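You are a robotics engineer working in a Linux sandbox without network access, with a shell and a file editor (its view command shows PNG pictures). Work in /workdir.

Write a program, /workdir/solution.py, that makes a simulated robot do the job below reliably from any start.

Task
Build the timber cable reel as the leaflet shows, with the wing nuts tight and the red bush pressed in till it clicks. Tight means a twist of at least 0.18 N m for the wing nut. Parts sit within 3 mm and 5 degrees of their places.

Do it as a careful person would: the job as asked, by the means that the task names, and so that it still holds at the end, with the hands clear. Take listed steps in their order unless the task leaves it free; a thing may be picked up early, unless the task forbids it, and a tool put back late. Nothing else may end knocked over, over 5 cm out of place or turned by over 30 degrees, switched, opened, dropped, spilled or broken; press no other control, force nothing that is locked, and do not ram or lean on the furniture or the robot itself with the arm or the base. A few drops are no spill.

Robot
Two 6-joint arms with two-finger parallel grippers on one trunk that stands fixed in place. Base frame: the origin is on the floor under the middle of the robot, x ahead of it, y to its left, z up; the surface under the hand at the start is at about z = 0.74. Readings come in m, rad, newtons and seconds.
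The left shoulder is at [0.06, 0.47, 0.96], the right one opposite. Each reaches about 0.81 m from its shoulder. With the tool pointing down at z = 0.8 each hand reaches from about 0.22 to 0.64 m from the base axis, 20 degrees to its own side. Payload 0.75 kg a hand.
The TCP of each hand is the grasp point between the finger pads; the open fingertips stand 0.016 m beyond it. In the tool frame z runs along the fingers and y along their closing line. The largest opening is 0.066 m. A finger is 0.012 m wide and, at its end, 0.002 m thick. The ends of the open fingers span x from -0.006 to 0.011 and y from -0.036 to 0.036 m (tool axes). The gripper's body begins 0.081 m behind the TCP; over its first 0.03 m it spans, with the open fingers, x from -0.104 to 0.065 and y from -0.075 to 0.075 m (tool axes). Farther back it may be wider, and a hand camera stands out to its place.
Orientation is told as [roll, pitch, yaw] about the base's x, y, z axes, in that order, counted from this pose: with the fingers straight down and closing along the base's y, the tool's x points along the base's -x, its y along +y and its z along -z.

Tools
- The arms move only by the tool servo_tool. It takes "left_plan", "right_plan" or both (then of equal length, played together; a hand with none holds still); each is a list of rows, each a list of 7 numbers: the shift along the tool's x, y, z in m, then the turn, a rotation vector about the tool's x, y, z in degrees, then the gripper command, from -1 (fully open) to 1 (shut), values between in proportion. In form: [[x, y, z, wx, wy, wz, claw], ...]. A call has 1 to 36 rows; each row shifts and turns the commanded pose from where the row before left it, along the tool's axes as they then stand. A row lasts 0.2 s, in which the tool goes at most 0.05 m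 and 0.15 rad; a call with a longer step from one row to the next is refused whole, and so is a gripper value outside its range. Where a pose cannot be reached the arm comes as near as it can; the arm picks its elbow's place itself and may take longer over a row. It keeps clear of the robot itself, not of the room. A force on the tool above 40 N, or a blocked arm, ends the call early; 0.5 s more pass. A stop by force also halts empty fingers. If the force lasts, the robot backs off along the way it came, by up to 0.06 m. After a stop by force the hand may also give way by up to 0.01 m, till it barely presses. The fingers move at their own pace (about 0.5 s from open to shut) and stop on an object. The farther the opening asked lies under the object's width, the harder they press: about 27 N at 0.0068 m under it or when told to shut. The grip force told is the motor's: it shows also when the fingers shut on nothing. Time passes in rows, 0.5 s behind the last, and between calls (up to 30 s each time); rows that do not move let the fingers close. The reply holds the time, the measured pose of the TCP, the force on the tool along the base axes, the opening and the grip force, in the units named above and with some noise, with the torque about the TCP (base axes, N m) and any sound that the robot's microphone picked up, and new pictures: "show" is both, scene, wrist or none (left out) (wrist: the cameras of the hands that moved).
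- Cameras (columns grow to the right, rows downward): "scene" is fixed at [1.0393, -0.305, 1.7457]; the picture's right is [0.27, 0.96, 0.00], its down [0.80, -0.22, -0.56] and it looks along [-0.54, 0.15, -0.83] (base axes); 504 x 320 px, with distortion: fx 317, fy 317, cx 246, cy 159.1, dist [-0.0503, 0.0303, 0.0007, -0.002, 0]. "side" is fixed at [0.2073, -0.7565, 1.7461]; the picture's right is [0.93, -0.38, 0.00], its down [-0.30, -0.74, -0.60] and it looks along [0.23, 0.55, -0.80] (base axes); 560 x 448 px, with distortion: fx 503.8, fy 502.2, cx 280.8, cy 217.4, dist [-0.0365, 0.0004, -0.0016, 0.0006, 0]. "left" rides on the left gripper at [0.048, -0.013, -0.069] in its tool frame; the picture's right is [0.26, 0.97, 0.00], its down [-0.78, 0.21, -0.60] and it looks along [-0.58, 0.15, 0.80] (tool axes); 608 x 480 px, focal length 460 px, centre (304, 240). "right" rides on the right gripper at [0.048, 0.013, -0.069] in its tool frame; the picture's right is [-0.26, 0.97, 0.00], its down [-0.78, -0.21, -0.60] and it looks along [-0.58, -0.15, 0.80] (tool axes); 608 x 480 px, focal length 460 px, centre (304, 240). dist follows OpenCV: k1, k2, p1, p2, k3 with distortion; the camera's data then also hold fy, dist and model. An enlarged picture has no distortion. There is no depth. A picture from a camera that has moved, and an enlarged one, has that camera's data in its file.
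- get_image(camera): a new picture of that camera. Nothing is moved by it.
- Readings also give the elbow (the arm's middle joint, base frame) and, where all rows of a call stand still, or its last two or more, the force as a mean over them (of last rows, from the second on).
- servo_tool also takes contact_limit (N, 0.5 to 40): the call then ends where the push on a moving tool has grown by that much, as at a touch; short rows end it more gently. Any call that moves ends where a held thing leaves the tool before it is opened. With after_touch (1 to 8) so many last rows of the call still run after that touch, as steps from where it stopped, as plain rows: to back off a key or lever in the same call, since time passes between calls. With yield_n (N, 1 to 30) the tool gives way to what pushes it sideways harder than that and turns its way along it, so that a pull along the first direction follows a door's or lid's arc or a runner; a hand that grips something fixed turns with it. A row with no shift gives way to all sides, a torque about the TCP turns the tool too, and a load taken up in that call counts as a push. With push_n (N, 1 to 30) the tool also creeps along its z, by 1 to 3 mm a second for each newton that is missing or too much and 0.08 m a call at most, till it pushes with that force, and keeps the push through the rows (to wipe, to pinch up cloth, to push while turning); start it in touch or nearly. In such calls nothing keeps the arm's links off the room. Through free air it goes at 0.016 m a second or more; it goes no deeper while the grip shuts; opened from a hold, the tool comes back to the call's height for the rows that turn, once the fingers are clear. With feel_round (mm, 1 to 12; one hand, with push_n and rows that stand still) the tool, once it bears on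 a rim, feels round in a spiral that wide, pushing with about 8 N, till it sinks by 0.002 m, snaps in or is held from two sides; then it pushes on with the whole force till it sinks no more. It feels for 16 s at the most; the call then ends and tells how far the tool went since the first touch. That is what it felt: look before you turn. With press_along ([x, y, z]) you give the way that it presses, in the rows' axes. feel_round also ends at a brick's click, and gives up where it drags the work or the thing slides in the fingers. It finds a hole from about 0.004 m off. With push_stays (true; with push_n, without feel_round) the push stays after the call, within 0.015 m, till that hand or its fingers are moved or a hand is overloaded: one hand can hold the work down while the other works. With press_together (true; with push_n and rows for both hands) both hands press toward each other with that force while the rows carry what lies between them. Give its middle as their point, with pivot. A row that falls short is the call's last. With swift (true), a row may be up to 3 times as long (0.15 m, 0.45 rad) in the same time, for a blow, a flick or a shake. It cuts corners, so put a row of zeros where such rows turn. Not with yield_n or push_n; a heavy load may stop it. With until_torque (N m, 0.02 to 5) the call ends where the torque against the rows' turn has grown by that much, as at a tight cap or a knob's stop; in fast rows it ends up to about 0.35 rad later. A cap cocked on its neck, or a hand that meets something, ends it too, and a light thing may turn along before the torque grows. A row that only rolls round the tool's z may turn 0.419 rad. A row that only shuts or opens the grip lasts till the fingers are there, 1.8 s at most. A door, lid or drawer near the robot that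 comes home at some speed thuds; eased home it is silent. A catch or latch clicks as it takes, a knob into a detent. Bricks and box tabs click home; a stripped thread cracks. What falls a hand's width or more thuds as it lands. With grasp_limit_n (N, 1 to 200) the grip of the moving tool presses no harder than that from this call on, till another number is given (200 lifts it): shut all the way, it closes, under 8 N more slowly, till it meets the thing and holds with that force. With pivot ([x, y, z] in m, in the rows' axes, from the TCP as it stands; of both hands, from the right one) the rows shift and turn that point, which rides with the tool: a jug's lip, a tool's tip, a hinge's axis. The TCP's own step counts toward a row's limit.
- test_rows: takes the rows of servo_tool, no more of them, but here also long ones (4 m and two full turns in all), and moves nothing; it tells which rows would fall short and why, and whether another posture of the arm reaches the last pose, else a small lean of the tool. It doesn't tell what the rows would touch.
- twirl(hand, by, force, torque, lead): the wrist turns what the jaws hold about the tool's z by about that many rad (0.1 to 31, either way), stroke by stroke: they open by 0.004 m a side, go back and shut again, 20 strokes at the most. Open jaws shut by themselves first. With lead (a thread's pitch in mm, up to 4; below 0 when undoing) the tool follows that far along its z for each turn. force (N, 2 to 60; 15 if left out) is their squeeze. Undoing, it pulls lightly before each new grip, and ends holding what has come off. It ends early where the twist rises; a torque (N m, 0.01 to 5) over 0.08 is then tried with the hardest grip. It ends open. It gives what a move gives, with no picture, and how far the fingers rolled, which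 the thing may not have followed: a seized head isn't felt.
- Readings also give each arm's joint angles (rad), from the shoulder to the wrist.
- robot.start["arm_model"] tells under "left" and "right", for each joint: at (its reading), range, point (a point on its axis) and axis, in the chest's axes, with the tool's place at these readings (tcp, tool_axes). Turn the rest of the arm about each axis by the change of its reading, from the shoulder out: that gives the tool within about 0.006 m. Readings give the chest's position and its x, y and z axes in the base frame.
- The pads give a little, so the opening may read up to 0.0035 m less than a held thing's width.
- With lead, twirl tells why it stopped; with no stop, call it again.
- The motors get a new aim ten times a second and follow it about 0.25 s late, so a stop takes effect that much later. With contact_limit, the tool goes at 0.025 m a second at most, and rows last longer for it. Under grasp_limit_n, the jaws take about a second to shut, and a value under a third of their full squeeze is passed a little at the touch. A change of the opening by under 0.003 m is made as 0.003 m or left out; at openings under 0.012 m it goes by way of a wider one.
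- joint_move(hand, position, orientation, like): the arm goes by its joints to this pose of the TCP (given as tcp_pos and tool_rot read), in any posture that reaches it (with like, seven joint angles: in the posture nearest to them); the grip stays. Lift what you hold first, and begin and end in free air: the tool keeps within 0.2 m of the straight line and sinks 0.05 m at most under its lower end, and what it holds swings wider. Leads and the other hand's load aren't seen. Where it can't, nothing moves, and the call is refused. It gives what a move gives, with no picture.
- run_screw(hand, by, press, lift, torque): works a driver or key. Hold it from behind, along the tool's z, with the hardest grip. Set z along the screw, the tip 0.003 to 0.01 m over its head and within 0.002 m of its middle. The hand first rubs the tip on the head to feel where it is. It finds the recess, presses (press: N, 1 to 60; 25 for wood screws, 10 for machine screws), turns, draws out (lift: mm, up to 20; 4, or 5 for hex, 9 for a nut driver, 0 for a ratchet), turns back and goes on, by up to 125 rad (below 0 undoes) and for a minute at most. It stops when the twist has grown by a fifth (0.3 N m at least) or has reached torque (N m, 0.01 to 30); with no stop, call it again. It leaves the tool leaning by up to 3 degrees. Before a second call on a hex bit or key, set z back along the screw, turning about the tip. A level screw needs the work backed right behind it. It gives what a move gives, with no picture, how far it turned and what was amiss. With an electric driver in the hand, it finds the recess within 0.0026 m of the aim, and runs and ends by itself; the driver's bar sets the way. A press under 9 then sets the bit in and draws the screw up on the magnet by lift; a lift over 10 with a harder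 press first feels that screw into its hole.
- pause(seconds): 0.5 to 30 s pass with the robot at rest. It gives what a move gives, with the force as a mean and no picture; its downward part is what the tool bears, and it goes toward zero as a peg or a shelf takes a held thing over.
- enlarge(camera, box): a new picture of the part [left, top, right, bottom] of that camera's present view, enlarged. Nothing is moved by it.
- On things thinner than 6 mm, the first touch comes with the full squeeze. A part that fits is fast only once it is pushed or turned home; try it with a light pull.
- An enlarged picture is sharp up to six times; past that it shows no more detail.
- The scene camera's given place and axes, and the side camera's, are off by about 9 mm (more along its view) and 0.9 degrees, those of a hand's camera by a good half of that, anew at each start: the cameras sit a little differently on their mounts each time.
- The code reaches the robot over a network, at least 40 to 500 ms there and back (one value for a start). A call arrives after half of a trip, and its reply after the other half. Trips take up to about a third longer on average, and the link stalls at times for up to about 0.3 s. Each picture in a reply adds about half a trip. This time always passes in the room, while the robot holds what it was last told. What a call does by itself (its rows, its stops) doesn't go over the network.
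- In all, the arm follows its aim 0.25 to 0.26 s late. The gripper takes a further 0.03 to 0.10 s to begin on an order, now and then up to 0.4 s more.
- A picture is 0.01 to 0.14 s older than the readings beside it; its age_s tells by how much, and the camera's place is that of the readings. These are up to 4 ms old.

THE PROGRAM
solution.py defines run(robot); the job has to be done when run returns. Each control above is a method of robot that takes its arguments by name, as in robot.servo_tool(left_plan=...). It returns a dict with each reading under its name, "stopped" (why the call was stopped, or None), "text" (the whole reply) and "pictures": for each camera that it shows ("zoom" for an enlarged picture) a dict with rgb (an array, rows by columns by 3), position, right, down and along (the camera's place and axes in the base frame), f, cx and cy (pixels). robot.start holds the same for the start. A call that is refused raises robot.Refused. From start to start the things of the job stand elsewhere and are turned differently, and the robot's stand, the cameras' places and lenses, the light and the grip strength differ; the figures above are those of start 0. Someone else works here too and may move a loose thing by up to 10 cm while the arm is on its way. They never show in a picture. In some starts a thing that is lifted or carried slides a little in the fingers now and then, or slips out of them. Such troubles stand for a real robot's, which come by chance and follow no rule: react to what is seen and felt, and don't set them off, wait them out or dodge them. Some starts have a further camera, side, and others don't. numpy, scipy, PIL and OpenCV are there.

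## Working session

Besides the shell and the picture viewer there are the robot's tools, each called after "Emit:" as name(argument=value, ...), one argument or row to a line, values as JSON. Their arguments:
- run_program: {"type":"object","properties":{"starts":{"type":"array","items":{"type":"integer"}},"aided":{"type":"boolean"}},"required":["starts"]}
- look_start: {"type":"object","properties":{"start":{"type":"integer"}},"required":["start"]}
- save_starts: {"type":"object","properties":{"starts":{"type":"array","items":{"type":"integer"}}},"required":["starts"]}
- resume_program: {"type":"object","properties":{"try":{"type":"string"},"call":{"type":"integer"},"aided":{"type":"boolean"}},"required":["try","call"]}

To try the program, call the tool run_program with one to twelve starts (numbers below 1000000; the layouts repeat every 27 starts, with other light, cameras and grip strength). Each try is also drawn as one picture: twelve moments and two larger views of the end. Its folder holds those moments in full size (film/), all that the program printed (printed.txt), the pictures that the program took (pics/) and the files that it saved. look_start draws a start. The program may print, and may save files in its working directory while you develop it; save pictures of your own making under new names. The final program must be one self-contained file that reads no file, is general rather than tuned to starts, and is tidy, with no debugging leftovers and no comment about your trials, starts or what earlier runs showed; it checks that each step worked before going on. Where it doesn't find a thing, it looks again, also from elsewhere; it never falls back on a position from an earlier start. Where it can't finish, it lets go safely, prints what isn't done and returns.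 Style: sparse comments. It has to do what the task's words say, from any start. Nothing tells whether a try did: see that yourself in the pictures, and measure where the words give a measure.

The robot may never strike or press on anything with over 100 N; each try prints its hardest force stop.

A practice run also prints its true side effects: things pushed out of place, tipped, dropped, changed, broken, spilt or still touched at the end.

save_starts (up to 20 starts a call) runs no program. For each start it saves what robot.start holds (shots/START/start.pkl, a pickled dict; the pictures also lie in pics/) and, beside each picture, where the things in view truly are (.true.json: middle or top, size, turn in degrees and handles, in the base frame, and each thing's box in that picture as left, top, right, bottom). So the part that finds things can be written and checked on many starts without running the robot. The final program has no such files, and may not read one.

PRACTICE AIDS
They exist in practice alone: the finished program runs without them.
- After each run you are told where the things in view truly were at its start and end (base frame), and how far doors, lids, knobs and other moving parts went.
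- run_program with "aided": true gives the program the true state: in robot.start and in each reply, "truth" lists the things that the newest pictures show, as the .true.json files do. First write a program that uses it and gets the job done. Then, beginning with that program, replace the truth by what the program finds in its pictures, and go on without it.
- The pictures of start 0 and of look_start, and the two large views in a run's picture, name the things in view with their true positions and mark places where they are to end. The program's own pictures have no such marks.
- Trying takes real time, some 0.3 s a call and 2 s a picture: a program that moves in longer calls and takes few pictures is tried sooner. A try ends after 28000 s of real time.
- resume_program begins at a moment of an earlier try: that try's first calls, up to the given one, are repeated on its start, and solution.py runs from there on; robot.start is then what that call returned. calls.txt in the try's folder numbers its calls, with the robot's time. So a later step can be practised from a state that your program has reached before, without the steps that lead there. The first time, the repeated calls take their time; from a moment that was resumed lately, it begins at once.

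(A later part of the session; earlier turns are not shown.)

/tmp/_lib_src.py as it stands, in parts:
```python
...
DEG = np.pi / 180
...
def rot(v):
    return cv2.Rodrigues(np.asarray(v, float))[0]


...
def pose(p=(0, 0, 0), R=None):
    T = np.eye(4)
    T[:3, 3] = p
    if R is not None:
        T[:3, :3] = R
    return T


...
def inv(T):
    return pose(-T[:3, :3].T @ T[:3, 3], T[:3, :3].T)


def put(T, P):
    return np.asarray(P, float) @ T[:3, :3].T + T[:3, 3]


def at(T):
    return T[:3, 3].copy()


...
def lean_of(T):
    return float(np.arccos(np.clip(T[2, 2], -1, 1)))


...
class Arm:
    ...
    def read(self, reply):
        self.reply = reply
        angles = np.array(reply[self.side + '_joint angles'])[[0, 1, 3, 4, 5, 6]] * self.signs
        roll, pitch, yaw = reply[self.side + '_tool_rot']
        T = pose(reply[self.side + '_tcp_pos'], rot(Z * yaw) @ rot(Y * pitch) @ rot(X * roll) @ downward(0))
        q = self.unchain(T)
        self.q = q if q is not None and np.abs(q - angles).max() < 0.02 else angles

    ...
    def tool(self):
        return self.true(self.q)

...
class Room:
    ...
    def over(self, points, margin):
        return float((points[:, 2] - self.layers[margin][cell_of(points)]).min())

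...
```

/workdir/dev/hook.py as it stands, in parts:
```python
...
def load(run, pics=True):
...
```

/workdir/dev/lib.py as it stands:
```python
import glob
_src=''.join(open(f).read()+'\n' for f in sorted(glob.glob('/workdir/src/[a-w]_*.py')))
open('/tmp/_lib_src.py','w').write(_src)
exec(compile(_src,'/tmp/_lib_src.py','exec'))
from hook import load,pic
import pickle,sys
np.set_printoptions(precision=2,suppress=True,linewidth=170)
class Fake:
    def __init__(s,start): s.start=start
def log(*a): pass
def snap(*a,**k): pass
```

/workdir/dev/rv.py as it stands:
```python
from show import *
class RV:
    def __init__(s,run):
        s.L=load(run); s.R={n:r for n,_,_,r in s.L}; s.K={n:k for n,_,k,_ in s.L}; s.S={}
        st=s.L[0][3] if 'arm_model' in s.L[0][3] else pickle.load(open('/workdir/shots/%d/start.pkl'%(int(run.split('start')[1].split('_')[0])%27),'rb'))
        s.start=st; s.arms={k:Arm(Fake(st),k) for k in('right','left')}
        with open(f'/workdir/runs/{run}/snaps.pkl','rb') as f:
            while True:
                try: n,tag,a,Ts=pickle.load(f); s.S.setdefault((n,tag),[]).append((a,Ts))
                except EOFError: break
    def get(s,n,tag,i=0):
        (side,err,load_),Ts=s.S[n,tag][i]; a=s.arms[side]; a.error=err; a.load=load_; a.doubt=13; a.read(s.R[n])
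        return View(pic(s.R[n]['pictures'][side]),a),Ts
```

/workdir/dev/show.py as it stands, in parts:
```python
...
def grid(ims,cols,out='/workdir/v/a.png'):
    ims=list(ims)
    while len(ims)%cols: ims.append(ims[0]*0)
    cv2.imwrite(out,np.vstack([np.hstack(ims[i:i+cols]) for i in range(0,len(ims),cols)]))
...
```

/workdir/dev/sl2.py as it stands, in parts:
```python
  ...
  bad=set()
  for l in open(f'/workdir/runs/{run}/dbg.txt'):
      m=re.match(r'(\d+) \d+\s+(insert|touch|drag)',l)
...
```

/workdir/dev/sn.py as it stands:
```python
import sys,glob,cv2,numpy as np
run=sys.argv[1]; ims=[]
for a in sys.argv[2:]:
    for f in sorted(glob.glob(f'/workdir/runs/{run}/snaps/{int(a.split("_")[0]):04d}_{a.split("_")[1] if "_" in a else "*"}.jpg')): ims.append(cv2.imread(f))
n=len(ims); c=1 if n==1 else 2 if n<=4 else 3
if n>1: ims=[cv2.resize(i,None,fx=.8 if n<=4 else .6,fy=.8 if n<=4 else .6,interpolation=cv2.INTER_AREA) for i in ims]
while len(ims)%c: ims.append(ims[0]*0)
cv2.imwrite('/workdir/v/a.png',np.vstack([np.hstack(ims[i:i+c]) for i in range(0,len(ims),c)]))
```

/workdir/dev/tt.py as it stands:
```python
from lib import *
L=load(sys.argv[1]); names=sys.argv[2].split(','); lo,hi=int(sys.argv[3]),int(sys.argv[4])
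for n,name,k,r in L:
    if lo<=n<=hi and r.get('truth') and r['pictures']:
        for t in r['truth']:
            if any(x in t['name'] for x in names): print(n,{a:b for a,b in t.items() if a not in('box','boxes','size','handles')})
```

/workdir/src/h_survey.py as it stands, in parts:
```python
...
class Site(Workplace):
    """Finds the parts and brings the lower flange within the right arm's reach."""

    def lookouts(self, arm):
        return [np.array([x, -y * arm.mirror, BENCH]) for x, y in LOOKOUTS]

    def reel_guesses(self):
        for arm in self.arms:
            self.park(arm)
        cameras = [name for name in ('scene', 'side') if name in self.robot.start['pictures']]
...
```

```bash
cd /workdir/dev; python3 tt.py 013_start22 tube 60 345 | cut -c1-140 | awk '{k=$6$7$8$12; if(k!=p) print; p=k}'; python3 - <<'E'
from lib import *
L=load('013_start22')
for n,name,k,r in L:
    if 250<=n<=266: print(n,len(k.get('right_plan',[])),r['right_tcp_pos'],r['right_contact_force'],r['right_width'],r['stopped'],[w for w in r['text'].split('\n') if 'sound' in w or 'hear' in w])
E
sed -n 192,198p ../runs/013_start22/dbg.txt | cut -c1-150; for s in 0 20 25; do python3 tt.py 013_start$s tube 60 2000 | cut -c1-140 | awk '{k=$6$7$8$12; if(k!=p) print; p=k}' | tail -4; done
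```

```text
62 {'name': 'spindle tube', 'centre': [0.394, -0.162, 0.841], 'yaw': -63.0, 'tilt': 1, 'foot_top_z': [0.784, 0.898]}
69 {'name': 'spindle tube', 'centre': [0.394, -0.163, 0.804], 'yaw': -64.0, 'tilt': 0, 'foot_top_z': [0.747, 0.861]}
184 {'name': 'spindle tube', 'centre': [0.393, -0.163, 0.804], 'yaw': -64.0, 'tilt': 0, 'foot_top_z': [0.747, 0.861]}
222 {'name': 'spindle tube', 'centre': [0.393, -0.164, 0.804], 'yaw': -64.0, 'tilt': 0, 'foot_top_z': [0.747, 0.861]}
266 {'name': 'spindle tube', 'centre': [0.423, -0.173, 0.797], 'yaw': -38.0, 'tilt': 41, 'foot_top_z': [0.743, 0.85]}
307 {'name': 'spindle tube', 'centre': [0.423, -0.173, 0.796], 'yaw': -38.0, 'tilt': 41, 'foot_top_z': [0.743, 0.85]}
250 2 [0.325, 0.0003, 0.8335] [-0.5, -0.9, 5.4] 0.0151 None []
251 4 [0.323, -0.0019, 0.859] [0.7, 0.4, -5.5] 0.0151 None []
252 13 [0.4144, -0.0843, 0.8618] [-1.4, -2.2, 1.6] 0.0151 None []
253 3 [0.4121, -0.0974, 0.8533] [-2.5, -2.5, 1.4] 0.0151 None []
254 1 [0.41, -0.0969, 0.8523] [-3.9, -5.9, 0.8] 0.0151 None []
255 1 [0.4098, -0.0971, 0.8522] [-5.6, -5.7, 0.1] 0.0151 None []
256 1 [0.4128, -0.0966, 0.8526] [-0.2, 0.3, 0.7] 0.0151 None []
257 1 [0.4123, -0.0977, 0.8522] [0.4, 2.2, 1.6] 0.0151 None []
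258 1 [0.4095, -0.0981, 0.8494] [-0.1, 0.3, 1.8] 0.0151 None []
259 1 [0.4104, -0.0988, 0.8495] [-4.9, -4.9, 0.2] 0.0151 None []
260 1 [0.4103, -0.099, 0.8473] [-3.7, -3.5, 3.0] 0.0151 None []
261 1 [0.4105, -0.0985, 0.8465] [-3.6, -4.3, 5.8] 0.0151 None []
262 1 [0.4101, -0.098, 0.8403] [1.7, 3.4, 7.6] 0.0151 None []
263 2 [0.4101, -0.0979, 0.8401] [0.2, 1.5, 9.2] 0.0151 None []
264 3 [0.4099, -0.0983, 0.8378] [-0.5, 1.0, 0.8] 0.0241 None []
265 4 [0.3977, -0.0957, 0.8826] [1.0, 0.3, -5.4] 0.0241 None []
266 3 [0.3978, -0.094, 0.8847] [3.3, 3.0, -3.9] 0.0659 None []
249 532   settle 1 [-0.5  0.7  1.4 -5.   1.   2.6] -1.4
250 533   grip 15.1 32.8 [ 0.5 -0.8 -1.4  5.  -1.  -2.6]
252 538   held [0.76, 0.47] 92 [-0.6 -0.4  0.7 -1.6  0.5  8. ]
252 538   reel 0.87 75 [ 0.3  0.2 -0.4  0.2  0.6 -2.1]
259 544   settle 6 [-0.1  1.2  0.  -1.8  0.8 -6.3] 1.6
262 547   dip 8.0 -4.2
263 548   insert True [ 0.3 -0.4  0.2 -3.5 -4.3  5.6]
788 {'name': 'spindle tube', 'centre': [0.413, -0.168, 0.804], 'yaw': -53.0, 'tilt': 0, 'foot_top_z': [0.747, 0.861]}
797 {'name': 'spindle tube', 'centre': [0.42, -0.163, 0.804], 'yaw': -52.0, 'tilt': 0, 'foot_top_z': [0.747, 0.861]}
815 {'name': 'spindle tube', 'centre': [0.419, -0.163, 0.804], 'yaw': -52.0, 'tilt': 0, 'foot_top_z': [0.747, 0.861]}
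840 {'name': 'spindle tube', 'centre': [0.419, -0.164, 0.804], 'yaw': -52.0, 'tilt': 0, 'foot_top_z': [0.747, 0.861]}
63 {'name': 'spindle tube', 'centre': [0.316, -0.107, 0.804], 'yaw': -75.0, 'tilt': 0, 'foot_top_z': [0.747, 0.861]}
221 {'name': 'spindle tube', 'centre': [0.315, -0.108, 0.804], 'yaw': -75.0, 'tilt': 0, 'foot_top_z': [0.747, 0.861]}
312 {'name': 'spindle tube', 'centre': [0.375, -0.132, 0.804], 'yaw': -62.0, 'tilt': 0, 'foot_top_z': [0.747, 0.861]}
350 {'name': 'spindle tube', 'centre': [0.373, -0.135, 0.804], 'yaw': -61.0, 'tilt': 0, 'foot_top_z': [0.747, 0.861]}
451 {'name': 'spindle tube', 'centre': [0.374, -0.134, 0.804], 'yaw': -62.0, 'tilt': 0, 'foot_top_z': [0.747, 0.861]}
544 {'name': 'spindle tube', 'centre': [0.376, -0.133, 0.804], 'yaw': -61.0, 'tilt': 0, 'foot_top_z': [0.747, 0.861]}
```

```bash
cd /workdir/dev; python3 tt.py 013_start22 tube 220 268 | cut -c1-140; python3 sn.py 013_start22 243 252_reel 266_reel
```

```text
222 {'name': 'spindle tube', 'centre': [0.393, -0.164, 0.804], 'yaw': -64.0, 'tilt': 0, 'foot_top_z': [0.747, 0.861]}
224 {'name': 'spindle tube', 'centre': [0.393, -0.164, 0.804], 'yaw': -64.0, 'tilt': 0, 'foot_top_z': [0.747, 0.861]}
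234 {'name': 'spindle tube', 'centre': [0.393, -0.164, 0.804], 'yaw': -64.0, 'tilt': 0, 'foot_top_z': [0.747, 0.861]}
243 {'name': 'spindle tube', 'centre': [0.393, -0.164, 0.804], 'yaw': -64.0, 'tilt': 0, 'foot_top_z': [0.747, 0.861]}
252 {'name': 'spindle tube', 'centre': [0.393, -0.164, 0.804], 'yaw': -64.0, 'tilt': 0, 'foot_top_z': [0.747, 0.861]}
266 {'name': 'spindle tube', 'centre': [0.423, -0.173, 0.797], 'yaw': -38.0, 'tilt': 41, 'foot_top_z': [0.743, 0.85]}
268 {'name': 'spindle tube', 'centre': [0.423, -0.173, 0.797], 'yaw': -38.0, 'tilt': 41, 'foot_top_z': [0.743, 0.85]}
```

View /workdir/v/a.png

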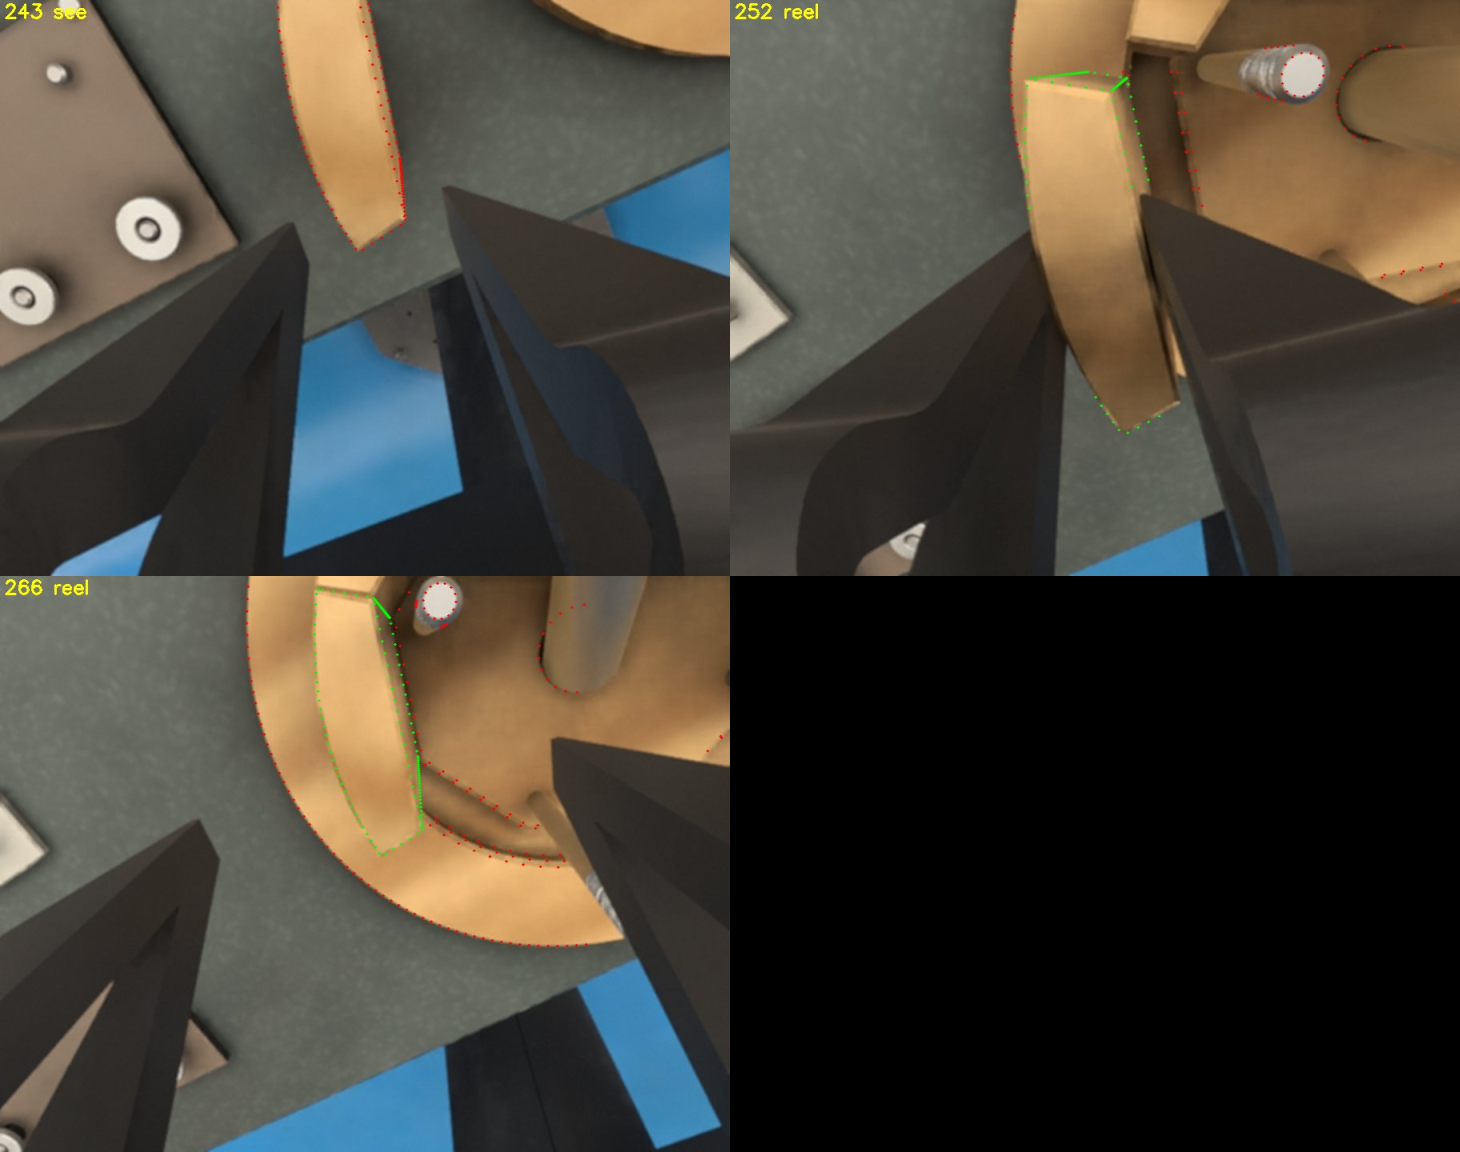

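```bash
cd /workdir; grep -n -B6 -A3 "TROUBLE" runs/013_start20/dbg.txt | head -40 | cut -c1-150; python3 dev/tt.py 012_start22 tube 60 2000 | cut -c1-140 | awk '{k=$6$7$8$12; if(k!=p) print; p=k}' | tail -4; grep -B8 -A4 "insert True.*" runs/013_start25/dbg.txt | grep -E "insert|dip|held|reel " | cut -c1-120 | head -70
```

```text
214-292 637   see stave 0.86 58 [ 2.8 -1.1  0.6  3.4  0.8 -9. ]
215-296 641   settle 3 [ 0.6 -0.6  1.4  5.3 -2.2 -1. ] -1.4
216-299 644   settle 2 [ 0.7 -0.4  1.4  3.6 -1.6  1.1] -1.4
217-300 645   grip 15.0 32.7 [-0.7  0.5 -1.4 -3.6  1.6 -1.1]
218-302 652   held [0.85, 0.84] 45 [-0.   0.2 -1.3  0.8 21.6  3.3]
219-302 652   reel 0.98 40 [-0.2  0.7  0.7  1.6 -2.   5. ]
220:302 652 TROUBLE Moved('the reel was lost from sight')
221-304 662   reel 0.97 332 [-0.  -0.  -0.7 -5.5 -7.6  1.3]
222-304 662 set right [ 454. -244.  740.] q [ 0.5  0.4  1.9  0.1  0.6 -0. ]
223-306 671   held [0.67, 0.67] 48 [-1.  -0.3  0.1 -6.2 30.4  2.1]
--
229-315 682   see stave 0.96 78 [-0.8 -1.2  0.7 -3.   7.   8. ]
230-318 685   settle 2 [-0.1  0.7  0.5  4.4 -1.1 -0.4] -0.5
231-320 687   settle 1 [-1.  -0.3  0.3 -2.1  0.9 -1.8] -0.3
232-321 688   grip 15.0 33.1 [ 1.   0.2 -0.3  2.1 -0.9  1.8]
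233-323 695   held [0.66, 0.79] 46 [-0.8 -0.1 -1.3 -0.8  9.4 13.7]
234-323 695   reel 1.0 33 [ 1.2 -0.6  0.5  1.7 -1.  -1.7]
235:323 695 TROUBLE Moved('the reel was lost from sight')
236-325 705   reel 0.97 333 [ 0.  -0.  -0.7 -4.8 -8.2  0.6]
237-325 705 set right [ 432. -682.  740.] q [-0.5  0.3  2.   0.1  0.6  0. ]
238-327 713   held [0.85, 0.85] 45 [ 0.8  0.3  2.6  0.3  1.2 -8.7]
--
244-336 723   see stave 0.93 75 [ 0.1 -0.2 -1.   0.1  5.8  4.9]
245-337 725   settle 0 [-0.3 -0.2 -1.9  1.5 -0.4 -4.5] 1.9
246-338 726   settle 0 [-1.2 -0.1 -0.1 -1.4 -1.7  2.2] 0.1
247-339 727   grip 15.2 33.3 [ 1.2  0.1  0.1  1.4  1.7 -2.2]
248-342 737   held [0.84, 0.9] 44 [-1.5  0.5  1.5 13.5  1.6 -8.9]
249-342 737   reel 0.97 39 [ 0.7 -0.7  0.7  1.4 -2.3 -3.5]
250:342 737 TROUBLE Moved('the reel was lost from sight')
251-344 747   reel 0.96 338 [-0.  -0.  -0.8 -5.9 -7.2 -0.2]
252-344 747 set right [ 432. -682.  740.] q [-0.5  0.3  2.   0.1  0.6 -0. ]
253-346 754   held [0.81, 0.81] 45 [-0.6 -0.2  2.1 -3.3 11.3  0.5]
--
259-355 766   see stave 0.92 73 [ 0.2 -0.1 -1.2 -1.9  8.3 -0.3]
260-358 769   settle 2 [ 0.7 -0.2  0.2  0.4 -8.3  2.8] -0.2
261-359 770   settle 0 [ 0.3 -0.3 -0.2 -2.6 -1.3 -6.1] 0.2
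262-360 771   grip 15.0 32.9 [-0.3  0.3  0.2  2.6  1.3  6.1]
263-363 781   held [0.63, 0.73] 47 [-1.5  0.2  0.9  1.4 30.5  4.8]
264-363 781   reel 1.0 33 [ 1.4 -0.4  0.7  2.  -1.6 -3.4]
265:363 781 TROUBLE Moved('the reel was lost from sight')
127 311   held [0.85, 0.87] 85 [  1.1   0.2  -0.3   7.8 -10.8   0.3]
127 311   reel 0.92 166 [-0.5  0.7  0.1 -0.6  2.8  1.8]
131 315   dip 0.0 -1.6
132 316   insert True [-0.5 -1.3 -0.5 -3.5 -0.5  1. ]
135 322   reel 0.9 269 [-0.6 -1.3  0.3 -0.7  1.  -2.1]
170 384   held [0.87, 0.86] 54 [-1.7  0.5 -0.3  1.2 -4.6  2.9]
170 384   reel 0.93 73 [-0.1 -0.4  0.3  1.5  0.3  0.8]
173 388   dip 0.0 0.8
174 389   insert True [-0.9 -0.5  0.2 -1.9  2.3 -0.9]
177 394   reel 0.95 164 [ 0.3  0.1  0.4  1.6 -0.3  0.1]
209 450   held [0.76, 0.65] 49 [ -0.2  -0.3  -2.  -15.4  40.3   0. ]
209 450   reel 0.85 63 [-0.5 -0.4 -0.1 -0.4  0.7  0.9]
211 453   dip 0.0 1.3
212 454   insert True [ 1.3  0.5  5.5 10.  -4.7  3.5]
214 456   held [0.87, 0.87] 47 [ 0.2  0.2 -0.5  4.7 -3.7  3.4]
214 456   reel 0.71 79 [ 2.   1.9 -0.3  4.6 -4.8  4.9]
218 461   dip 0.0 -2.1
219 462   insert True [-0.1  0.6  0.7  5.   1.3  0.1]
222 467   reel 0.9 115 [ 0.1 -0.3 -0.2 -1.3  1.2  4.9]
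245 518   held [0.74, 0.77] 42 [ 0.6  0.3  0.9  9.7  2.4 -0. ]
245 518   reel 0.94 55 [-0.1  0.5  0.3 -0.5  1.8 -1.1]
251 524   dip 4.0 1.1
252 525   insert True [-0.1 -0.6 -0.9  2.  -4.5  4.1]
255 530   reel 0.98 111 [ 0.2 -0.1  0.  -1.1  1.9  2.5]
281 579   held [0.89, 0.42] 46 [ 1.8 -0.2 -2.3 -3.1 38.   6.7]
281 579   reel 0.84 60 [ 0.2 -0.3 -0.1 -1.2  0.2  0.7]
285 583   dip 0.0 1.3
286 585   insert True [  3.9  -1.3   4.7   3.6  -8.7 -13. ]
288 587   held [0.79, 0.5] 47 [  0.8   0.3  -2.4   2.5 -17.5  -3.3]
288 587   reel 0.86 75 [-1.5 -2.  -0.1 -0.3 -0.3  1.3]
293 592   dip 8.0 2.4
293 592   insert False [-0.9  0.3  6.9 -2.1  9.9  7.5]
295 595   held [0.89, 0.48] 43 [  0.9   0.2  -0.6   2.4 -47.3  -0.2]
295 595   reel 0.86 65 [-0.8 -0.5  0.3 -0.9 -0.2  3.6]
300 600   dip 8.0 1.8
301 601   insert True [ 3.   0.8  5.7  6.8 -3.4  2.1]
303 604   held [0.91, 0.42] 42 [  0.5   0.   -0.6  -6.2 -24.9   2. ]
303 604   reel 0.81 56 [-1.1 -1.1  0.1 -1.1 -0.1  8.8]
309 610   dip 8.0 2.0
310 611   insert True [ 4.8 -1.4  5.6  2.6 -8.8 -1.5]
312 614   held [0.77, 0.77] 39 [  0.4   0.1  -0.6  -9.5 -34.4  -5.4]
312 614   reel 0.76 42 [-0.6 -0.4  0.5 -1.2  1.7  3.4]
317 619   dip 8.0 2.2
318 620   insert True [ 3.9 -0.4  6.   5.5 -7.6  4.2]
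320 622   held [0.86, 0.6] 34 [  0.5  -0.   -0.1   5.4 -20.1   2.2]
320 622   reel 0.86 37 [ 0.2 -0.1  0.3 -0.1  0.7  3.4]
320 622 TROUBLE Moved('the reel was lost from sight')
322 633   reel 0.93 437 [-0.  -0.   0.3 -4.4 -4.9  1.6]
341 667   held [0.77, 0.52] 61 [-0.5 -0.4 -0.4  1.7  2.1  4.3]
341 667   reel 1.0 43 [ 0.6  1.  -0.5 -3.2  0.  -3.1]
346 672   dip 0.0 -1.9
347 674   insert True [-1.9 -1.1  1.3 -0.8  3.9  8. ]
350 678   reel 0.99 111 [-1.4 -2.6  0.1 -0.1  0.1  8.6]
375 729   held [0.86, 0.86] 56 [-0.6  0.5  0.7  8.2  2.   2.2]
375 729   reel 0.97 69 [-0.   0.3  0.2 -1.9  1.5  1.4]
381 736   dip 4.0 1.3
382 737   insert True [-0.3 -0.2  0.1 -0.  -2.3  5.8]
385 742   reel 0.94 136 [ 0.  -0.2  0.2 -1.6  0.9  0.4]
416 798   held [0.85, 0.85] 51 [ 0.7 -0.1 -1.3  6.  32.7  3.1]
416 798   reel 0.89 64 [ 0.4  0.9  0.5  0.7 -0.9 -1.8]
422 804   dip 8.0 1.9
423 805   insert True [  3.1   5.3   5.   15.3 -15.9   5. ]
425 808   held [0.85, 0.74] 49 [ 0.4  0.1 -1.7  2.3 -9.9  9.7]
425 808   reel 0.91 75 [-0.3 -0.5  0.1  1.1 -0.   5.3]
431 814   dip 8.0 2.1
432 815   insert True [  2.8   6.4   5.8  12.9 -14.2   6. ]
434 818   held [0.65, 0.43] 49 [ 0.1  0.1 -1.5 -0.1 -9.5  3.6]
434 818   reel 0.9 69 [-0.   0.1  0.4 -0.  -0.7  2. ]
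438 822   dip 8.0 2.3
439 824   insert True [  2.6   6.8   5.7  18.7 -11.    7.2]
```

```bash
cd /workdir; python3 dev/sn.py 013_start25 281_reel 288_reel 295_reel 416_reel 425_reel 434_reel
```

```text
(no output)
```

View /workdir/v/a.png

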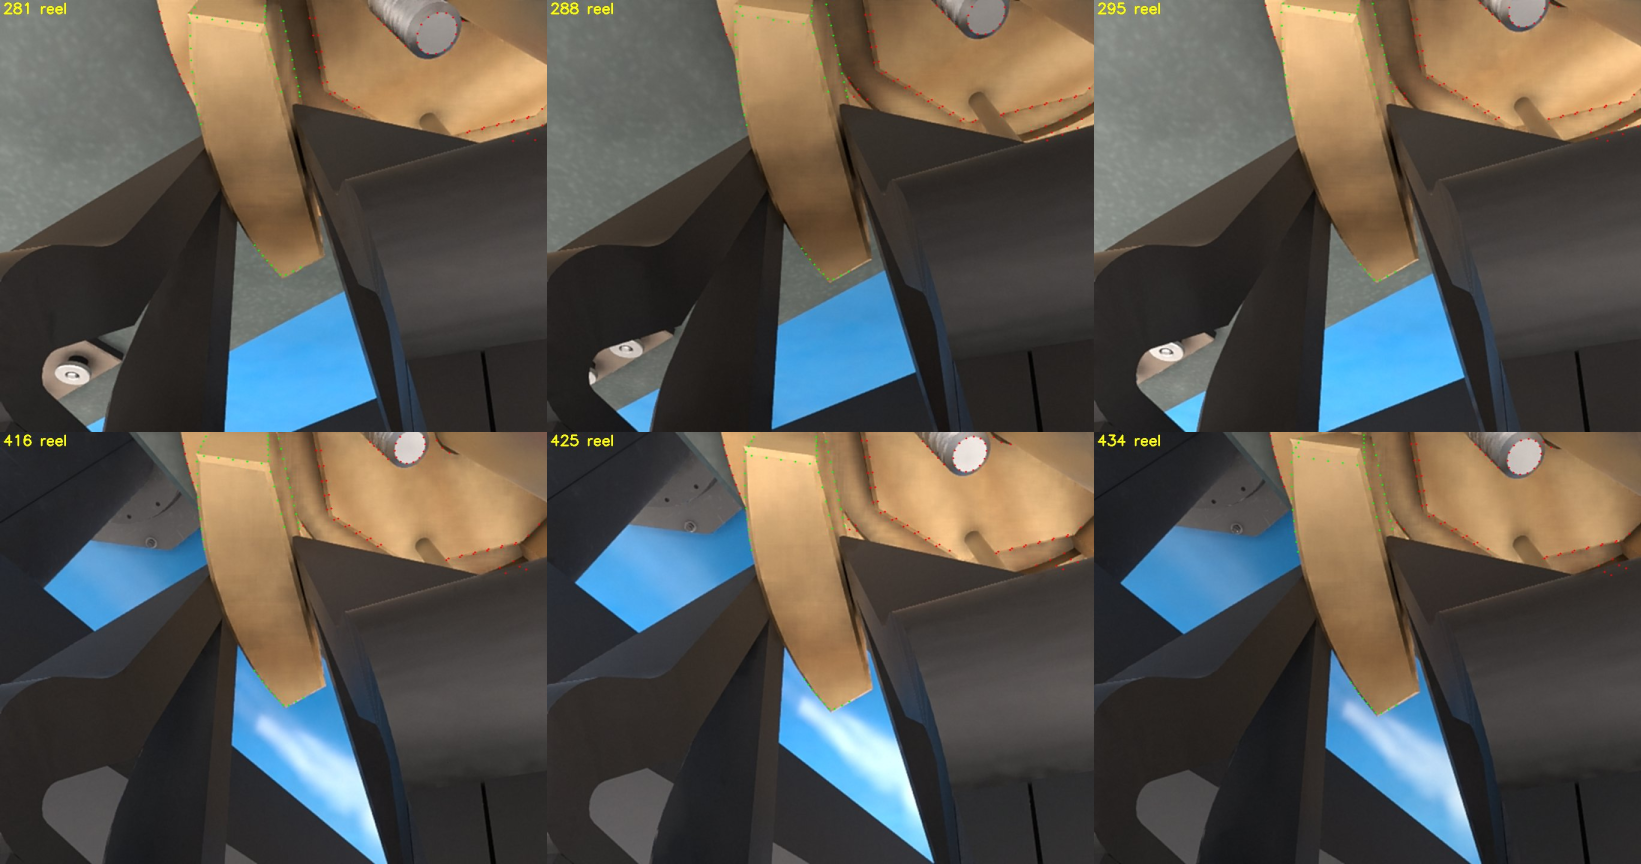

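```bash
cd /workdir/dev; cat > hl.py <<'E'
from rv import *
for run in sys.argv[1:]:
    R=RV(run); print(run)
    lines=open(f'/workdir/runs/{run}/dbg.txt').read().split('\n')
    for (n,tag) in sorted(R.S):
        if tag!='held': continue
        v,Ts=R.get(n,tag); r=R.R[n]
        if not 0.012<v.width<0.018 or v.arm.side!='right': continue
        T=Ts[0]; c=put(T,(0,0,.05))
        t=max([t for t in r['truth'] if t['name']=='stave'],key=lambda t:t['centre'][2]); f=[t for t in r['truth'] if t['name']=='lower flange']
        rel=None
        if f and (n,'reel') in R.S:
            U=R.S[n,'reel'][0][1][0]; rel=((c-at(U))-(np.array(t['centre'])-np.r_[f[0]['centre'][:2],.74]))@T[:3,:3]*1e3
        l=[x for x in lines if x.startswith('%d '%n) and 'held' in x][0]
        print(n,'true tilt',t['tilt'],'fit lean %.1f'%(lean_of(T)/DEG),'tool tilt %.0f'%(np.arcsin(v.tool[2,0])/DEG),'centre err',rel,l.split('held')[1][:62])
E
python3 hl.py 013_start25 013_start0 013_start22 | cut -c1-160
```

```text
013_start25
170 true tilt 1 fit lean 1.2 tool tilt 15 centre err [-0.11  0.24 -0.26]  [0.87, 0.86] 54 [-1.7  0.5 -0.3  1.2 -4.6  2.9]
209 true tilt 2 fit lean 2.1 tool tilt -1 centre err [ 1.23 -1.62  1.2 ]  [0.76, 0.65] 49 [ -0.2  -0.3  -2.  -15.4  40.3   0. ]
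214 true tilt 3 fit lean 0.3 tool tilt -2 centre err [ 0.02 -1.59  1.  ]  [0.87, 0.87] 47 [ 0.2  0.2 -0.5  4.7 -3.7  3.4]
245 true tilt 0 fit lean 0.7 tool tilt 0 centre err [ 0.81  0.65 -0.46]  [0.74, 0.77] 42 [ 0.6  0.3  0.9  9.7  2.4 -0. ]
281 true tilt 1 fit lean 2.3 tool tilt -0 centre err [ 0.9  -2.34  0.5 ]  [0.89, 0.42] 46 [ 1.8 -0.2 -2.3 -3.1 38.   6.7]
288 true tilt 7 fit lean 1.5 tool tilt -3 centre err [ 0.28 -3.06  1.68]  [0.79, 0.5] 47 [  0.8   0.3  -2.4   2.5 -17.5  -3.3]
295 true tilt 5 fit lean 2.7 tool tilt -1 centre err [ 0.36 -2.27  1.6 ]  [0.89, 0.48] 43 [  0.9   0.2  -0.6   2.4 -47.3  -0.2]
303 true tilt 4 fit lean 1.5 tool tilt 1 centre err [-0.05 -1.36  1.3 ]  [0.91, 0.42] 42 [  0.5   0.   -0.6  -6.2 -24.9   2. ]
312 true tilt 5 fit lean 2.3 tool tilt 3 centre err [-0.51 -2.5   1.07]  [0.77, 0.77] 39 [  0.4   0.1  -0.6  -9.5 -34.4  -5.4]
320 true tilt 6 fit lean 1.5 tool tilt 5 centre err [-0.38 -2.98  0.25]  [0.86, 0.6] 34 [  0.5  -0.   -0.1   5.4 -20.1   2.2]
324 true tilt 3 fit lean 0.3 tool tilt 7 centre err None  [0.72, 0.54] 43 [ -1.   -0.3   0.4  -1.8 -19.   -2.7]
341 true tilt 1 fit lean 0.8 tool tilt 15 centre err [0.09 0.13 0.69]  [0.77, 0.52] 61 [-0.5 -0.4 -0.4  1.7  2.1  4.3]
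375 true tilt 1 fit lean 0.4 tool tilt 15 centre err [ 0.6   0.15 -0.82]  [0.86, 0.86] 56 [-0.6  0.5  0.7  8.2  2.   2.2]
416 true tilt 1 fit lean 3.1 tool tilt 1 centre err [ 0.53 -1.54  0.98]  [0.85, 0.85] 51 [ 0.7 -0.1 -1.3  6.  32.7  3.1]
425 true tilt 6 fit lean 0.1 tool tilt -1 centre err [ 0.76 -4.    1.22]  [0.85, 0.74] 49 [ 0.4  0.1 -1.7  2.3 -9.9  9.7]
434 true tilt 10 fit lean 0.2 tool tilt -1 centre err [ 0.39 -6.26  1.45]  [0.65, 0.43] 49 [ 0.1  0.1 -1.5 -0.1 -9.5  3.6]
441 true tilt 15 fit lean 15.7 tool tilt -0 centre err [ 0.54  1.44 -0.87]  [0.5, 0.65] 61 [   0.4   -0.1    2.1    4.7 -276.6  -11.9]
482 true tilt 0 fit lean 0.5 tool tilt 14 centre err [ 1.04  0.59 -1.3 ]  [0.87, 0.87] 58 [-0.1  0.4  1.2 -2.8  3.7  5.4]
524 true tilt 1 fit lean 3.4 tool tilt 1 centre err [ 1.08 -1.38  0.83]  [0.92, 0.58] 50 [ 0.8 -0.2 -1.8  8.  46.6  2.1]
532 true tilt 4 fit lean 2.0 tool tilt -2 centre err [ 1.48 -2.05  1.02]  [0.92, 0.4] 48 [  0.6   0.2  -1.2  22.1 -28.5  10.5]
013_start0
113 true tilt 1 fit lean 1.3 tool tilt 15 centre err [ 0.14 -0.01 -1.  ]  [0.8, 0.47] 69 [ -0.5  -0.4   0.8 -11.7   5.4   0.5]
156 true tilt 1 fit lean 0.9 tool tilt -15 centre err [ 0.07 -1.21  0.73]  [0.87, 0.87] 55 [ 0.3 -0.2 -0.4 -8.8 11.2  3.2]
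191 true tilt 2 fit lean 2.0 tool tilt 14 centre err [ 0.23 -0.16 -0.35]  [0.84, 0.44] 91 [ -0.5  -0.7   0.3 -16.8   2.4  -6.4]
225 true tilt 1 fit lean 1.0 tool tilt 16 centre err [ 0.49 -0.33 -1.48]  [0.87, 0.87] 60 [-0.8  0.4  1.1  4.7  3.5  3.7]
266 true tilt 2 fit lean 1.3 tool tilt 14 centre err [ 0.47  0.09 -0.08]  [0.81, 0.41] 69 [-0.4 -0.6  0.4  4.6  2.7  0.6]
302 true tilt 1 fit lean 0.6 tool tilt 15 centre err [ 0.3  -0.32 -0.36]  [0.68, 0.67] 61 [-0.5  0.   0.8 11.6  5.   6.6]
337 true tilt 1 fit lean 1.3 tool tilt 16 centre err [-0.09  0.73 -0.64]  [0.89, 0.59] 70 [-0.5 -0.4  0.2 -7.5  6.5  6.2]
377 true tilt 1 fit lean 1.8 tool tilt 14 centre err [-0.16  0.71 -0.06]  [0.65, 0.75] 63 [ -0.5   0.1  -0.1   7.9 -15.9   3.1]
013_start22
101 true tilt 1 fit lean 0.3 tool tilt 15 centre err [ 0.52 -1.06 -0.17]  [0.69, 0.68] 93 [ 0.5 -0.8  0.3 14.1 -4.6 -6.4]
137 true tilt 0 fit lean 1.0 tool tilt -15 centre err [ 0.34 -1.53  0.82]  [0.84, 0.84] 62 [ 0.7 -0.2 -0.5  8.8 14.8 12.2]
173 true tilt 1 fit lean 0.8 tool tilt 15 centre err [ 1.   -0.88 -0.85]  [0.77, 0.29] 93 [-1.  -0.4  0.8 -4.9  4.3  9. ]
214 true tilt 1 fit lean 1.2 tool tilt 16 centre err [ 0.49 -1.69  0.17]  [0.55, 0.61] 65 [ 0.7  0.5  1.   9.5  0.6 -1.1]
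252 true tilt 0 fit lean 0.4 tool tilt 15 centre err [ 0.36 -0.33  0.23]  [0.76, 0.47] 92 [-0.6 -0.4  0.7 -1.6  0.5  8. ]
300 true tilt 1 fit lean 1.4 tool tilt 15 centre err [ 0.67 -2.11  0.09]  [0.79, 0.82] 64 [  0.6   0.3   0.8 -17.8   2.  -13.4]
336 true tilt 1 fit lean 0.8 tool tilt 16 centre err [-0.11 -1.86 -0.12]  [0.67, 0.73] 92 [ 0.  -0.6  0.3 -5.1  3.2 -3.4]
378 true tilt 1 fit lean 0.8 tool tilt 15 centre err [-0.29 -1.02 -1.29]  [0.55, 0.56] 65 [ 0.5  0.1  1.2 -9.4 -3.5  3.3]
```

```bash
cd /workdir/dev; cat > t1.py <<'E'
from rv import *
ims=[]
for run,n,a in (('013_start25',281,-0.038),('013_start25',375,0),('013_start0',156,0)):
    R=RV(run); v,Ts=R.get(n,'held'); T=Ts[0]; c=np.array([0,0,.089])
    ax=(inv(T)@v.tool)[:3,1]
    U=T@pose(c)@pose(R=rot(ax*a))@pose(-c)
    img=over(v,[(STAVE.shape,U)],2.2,0.8,r=1.2)
    ims.append(img[0:900,380:900])
grid(ims,3)
E
python3 t1.py
```

```text
(no output)
```

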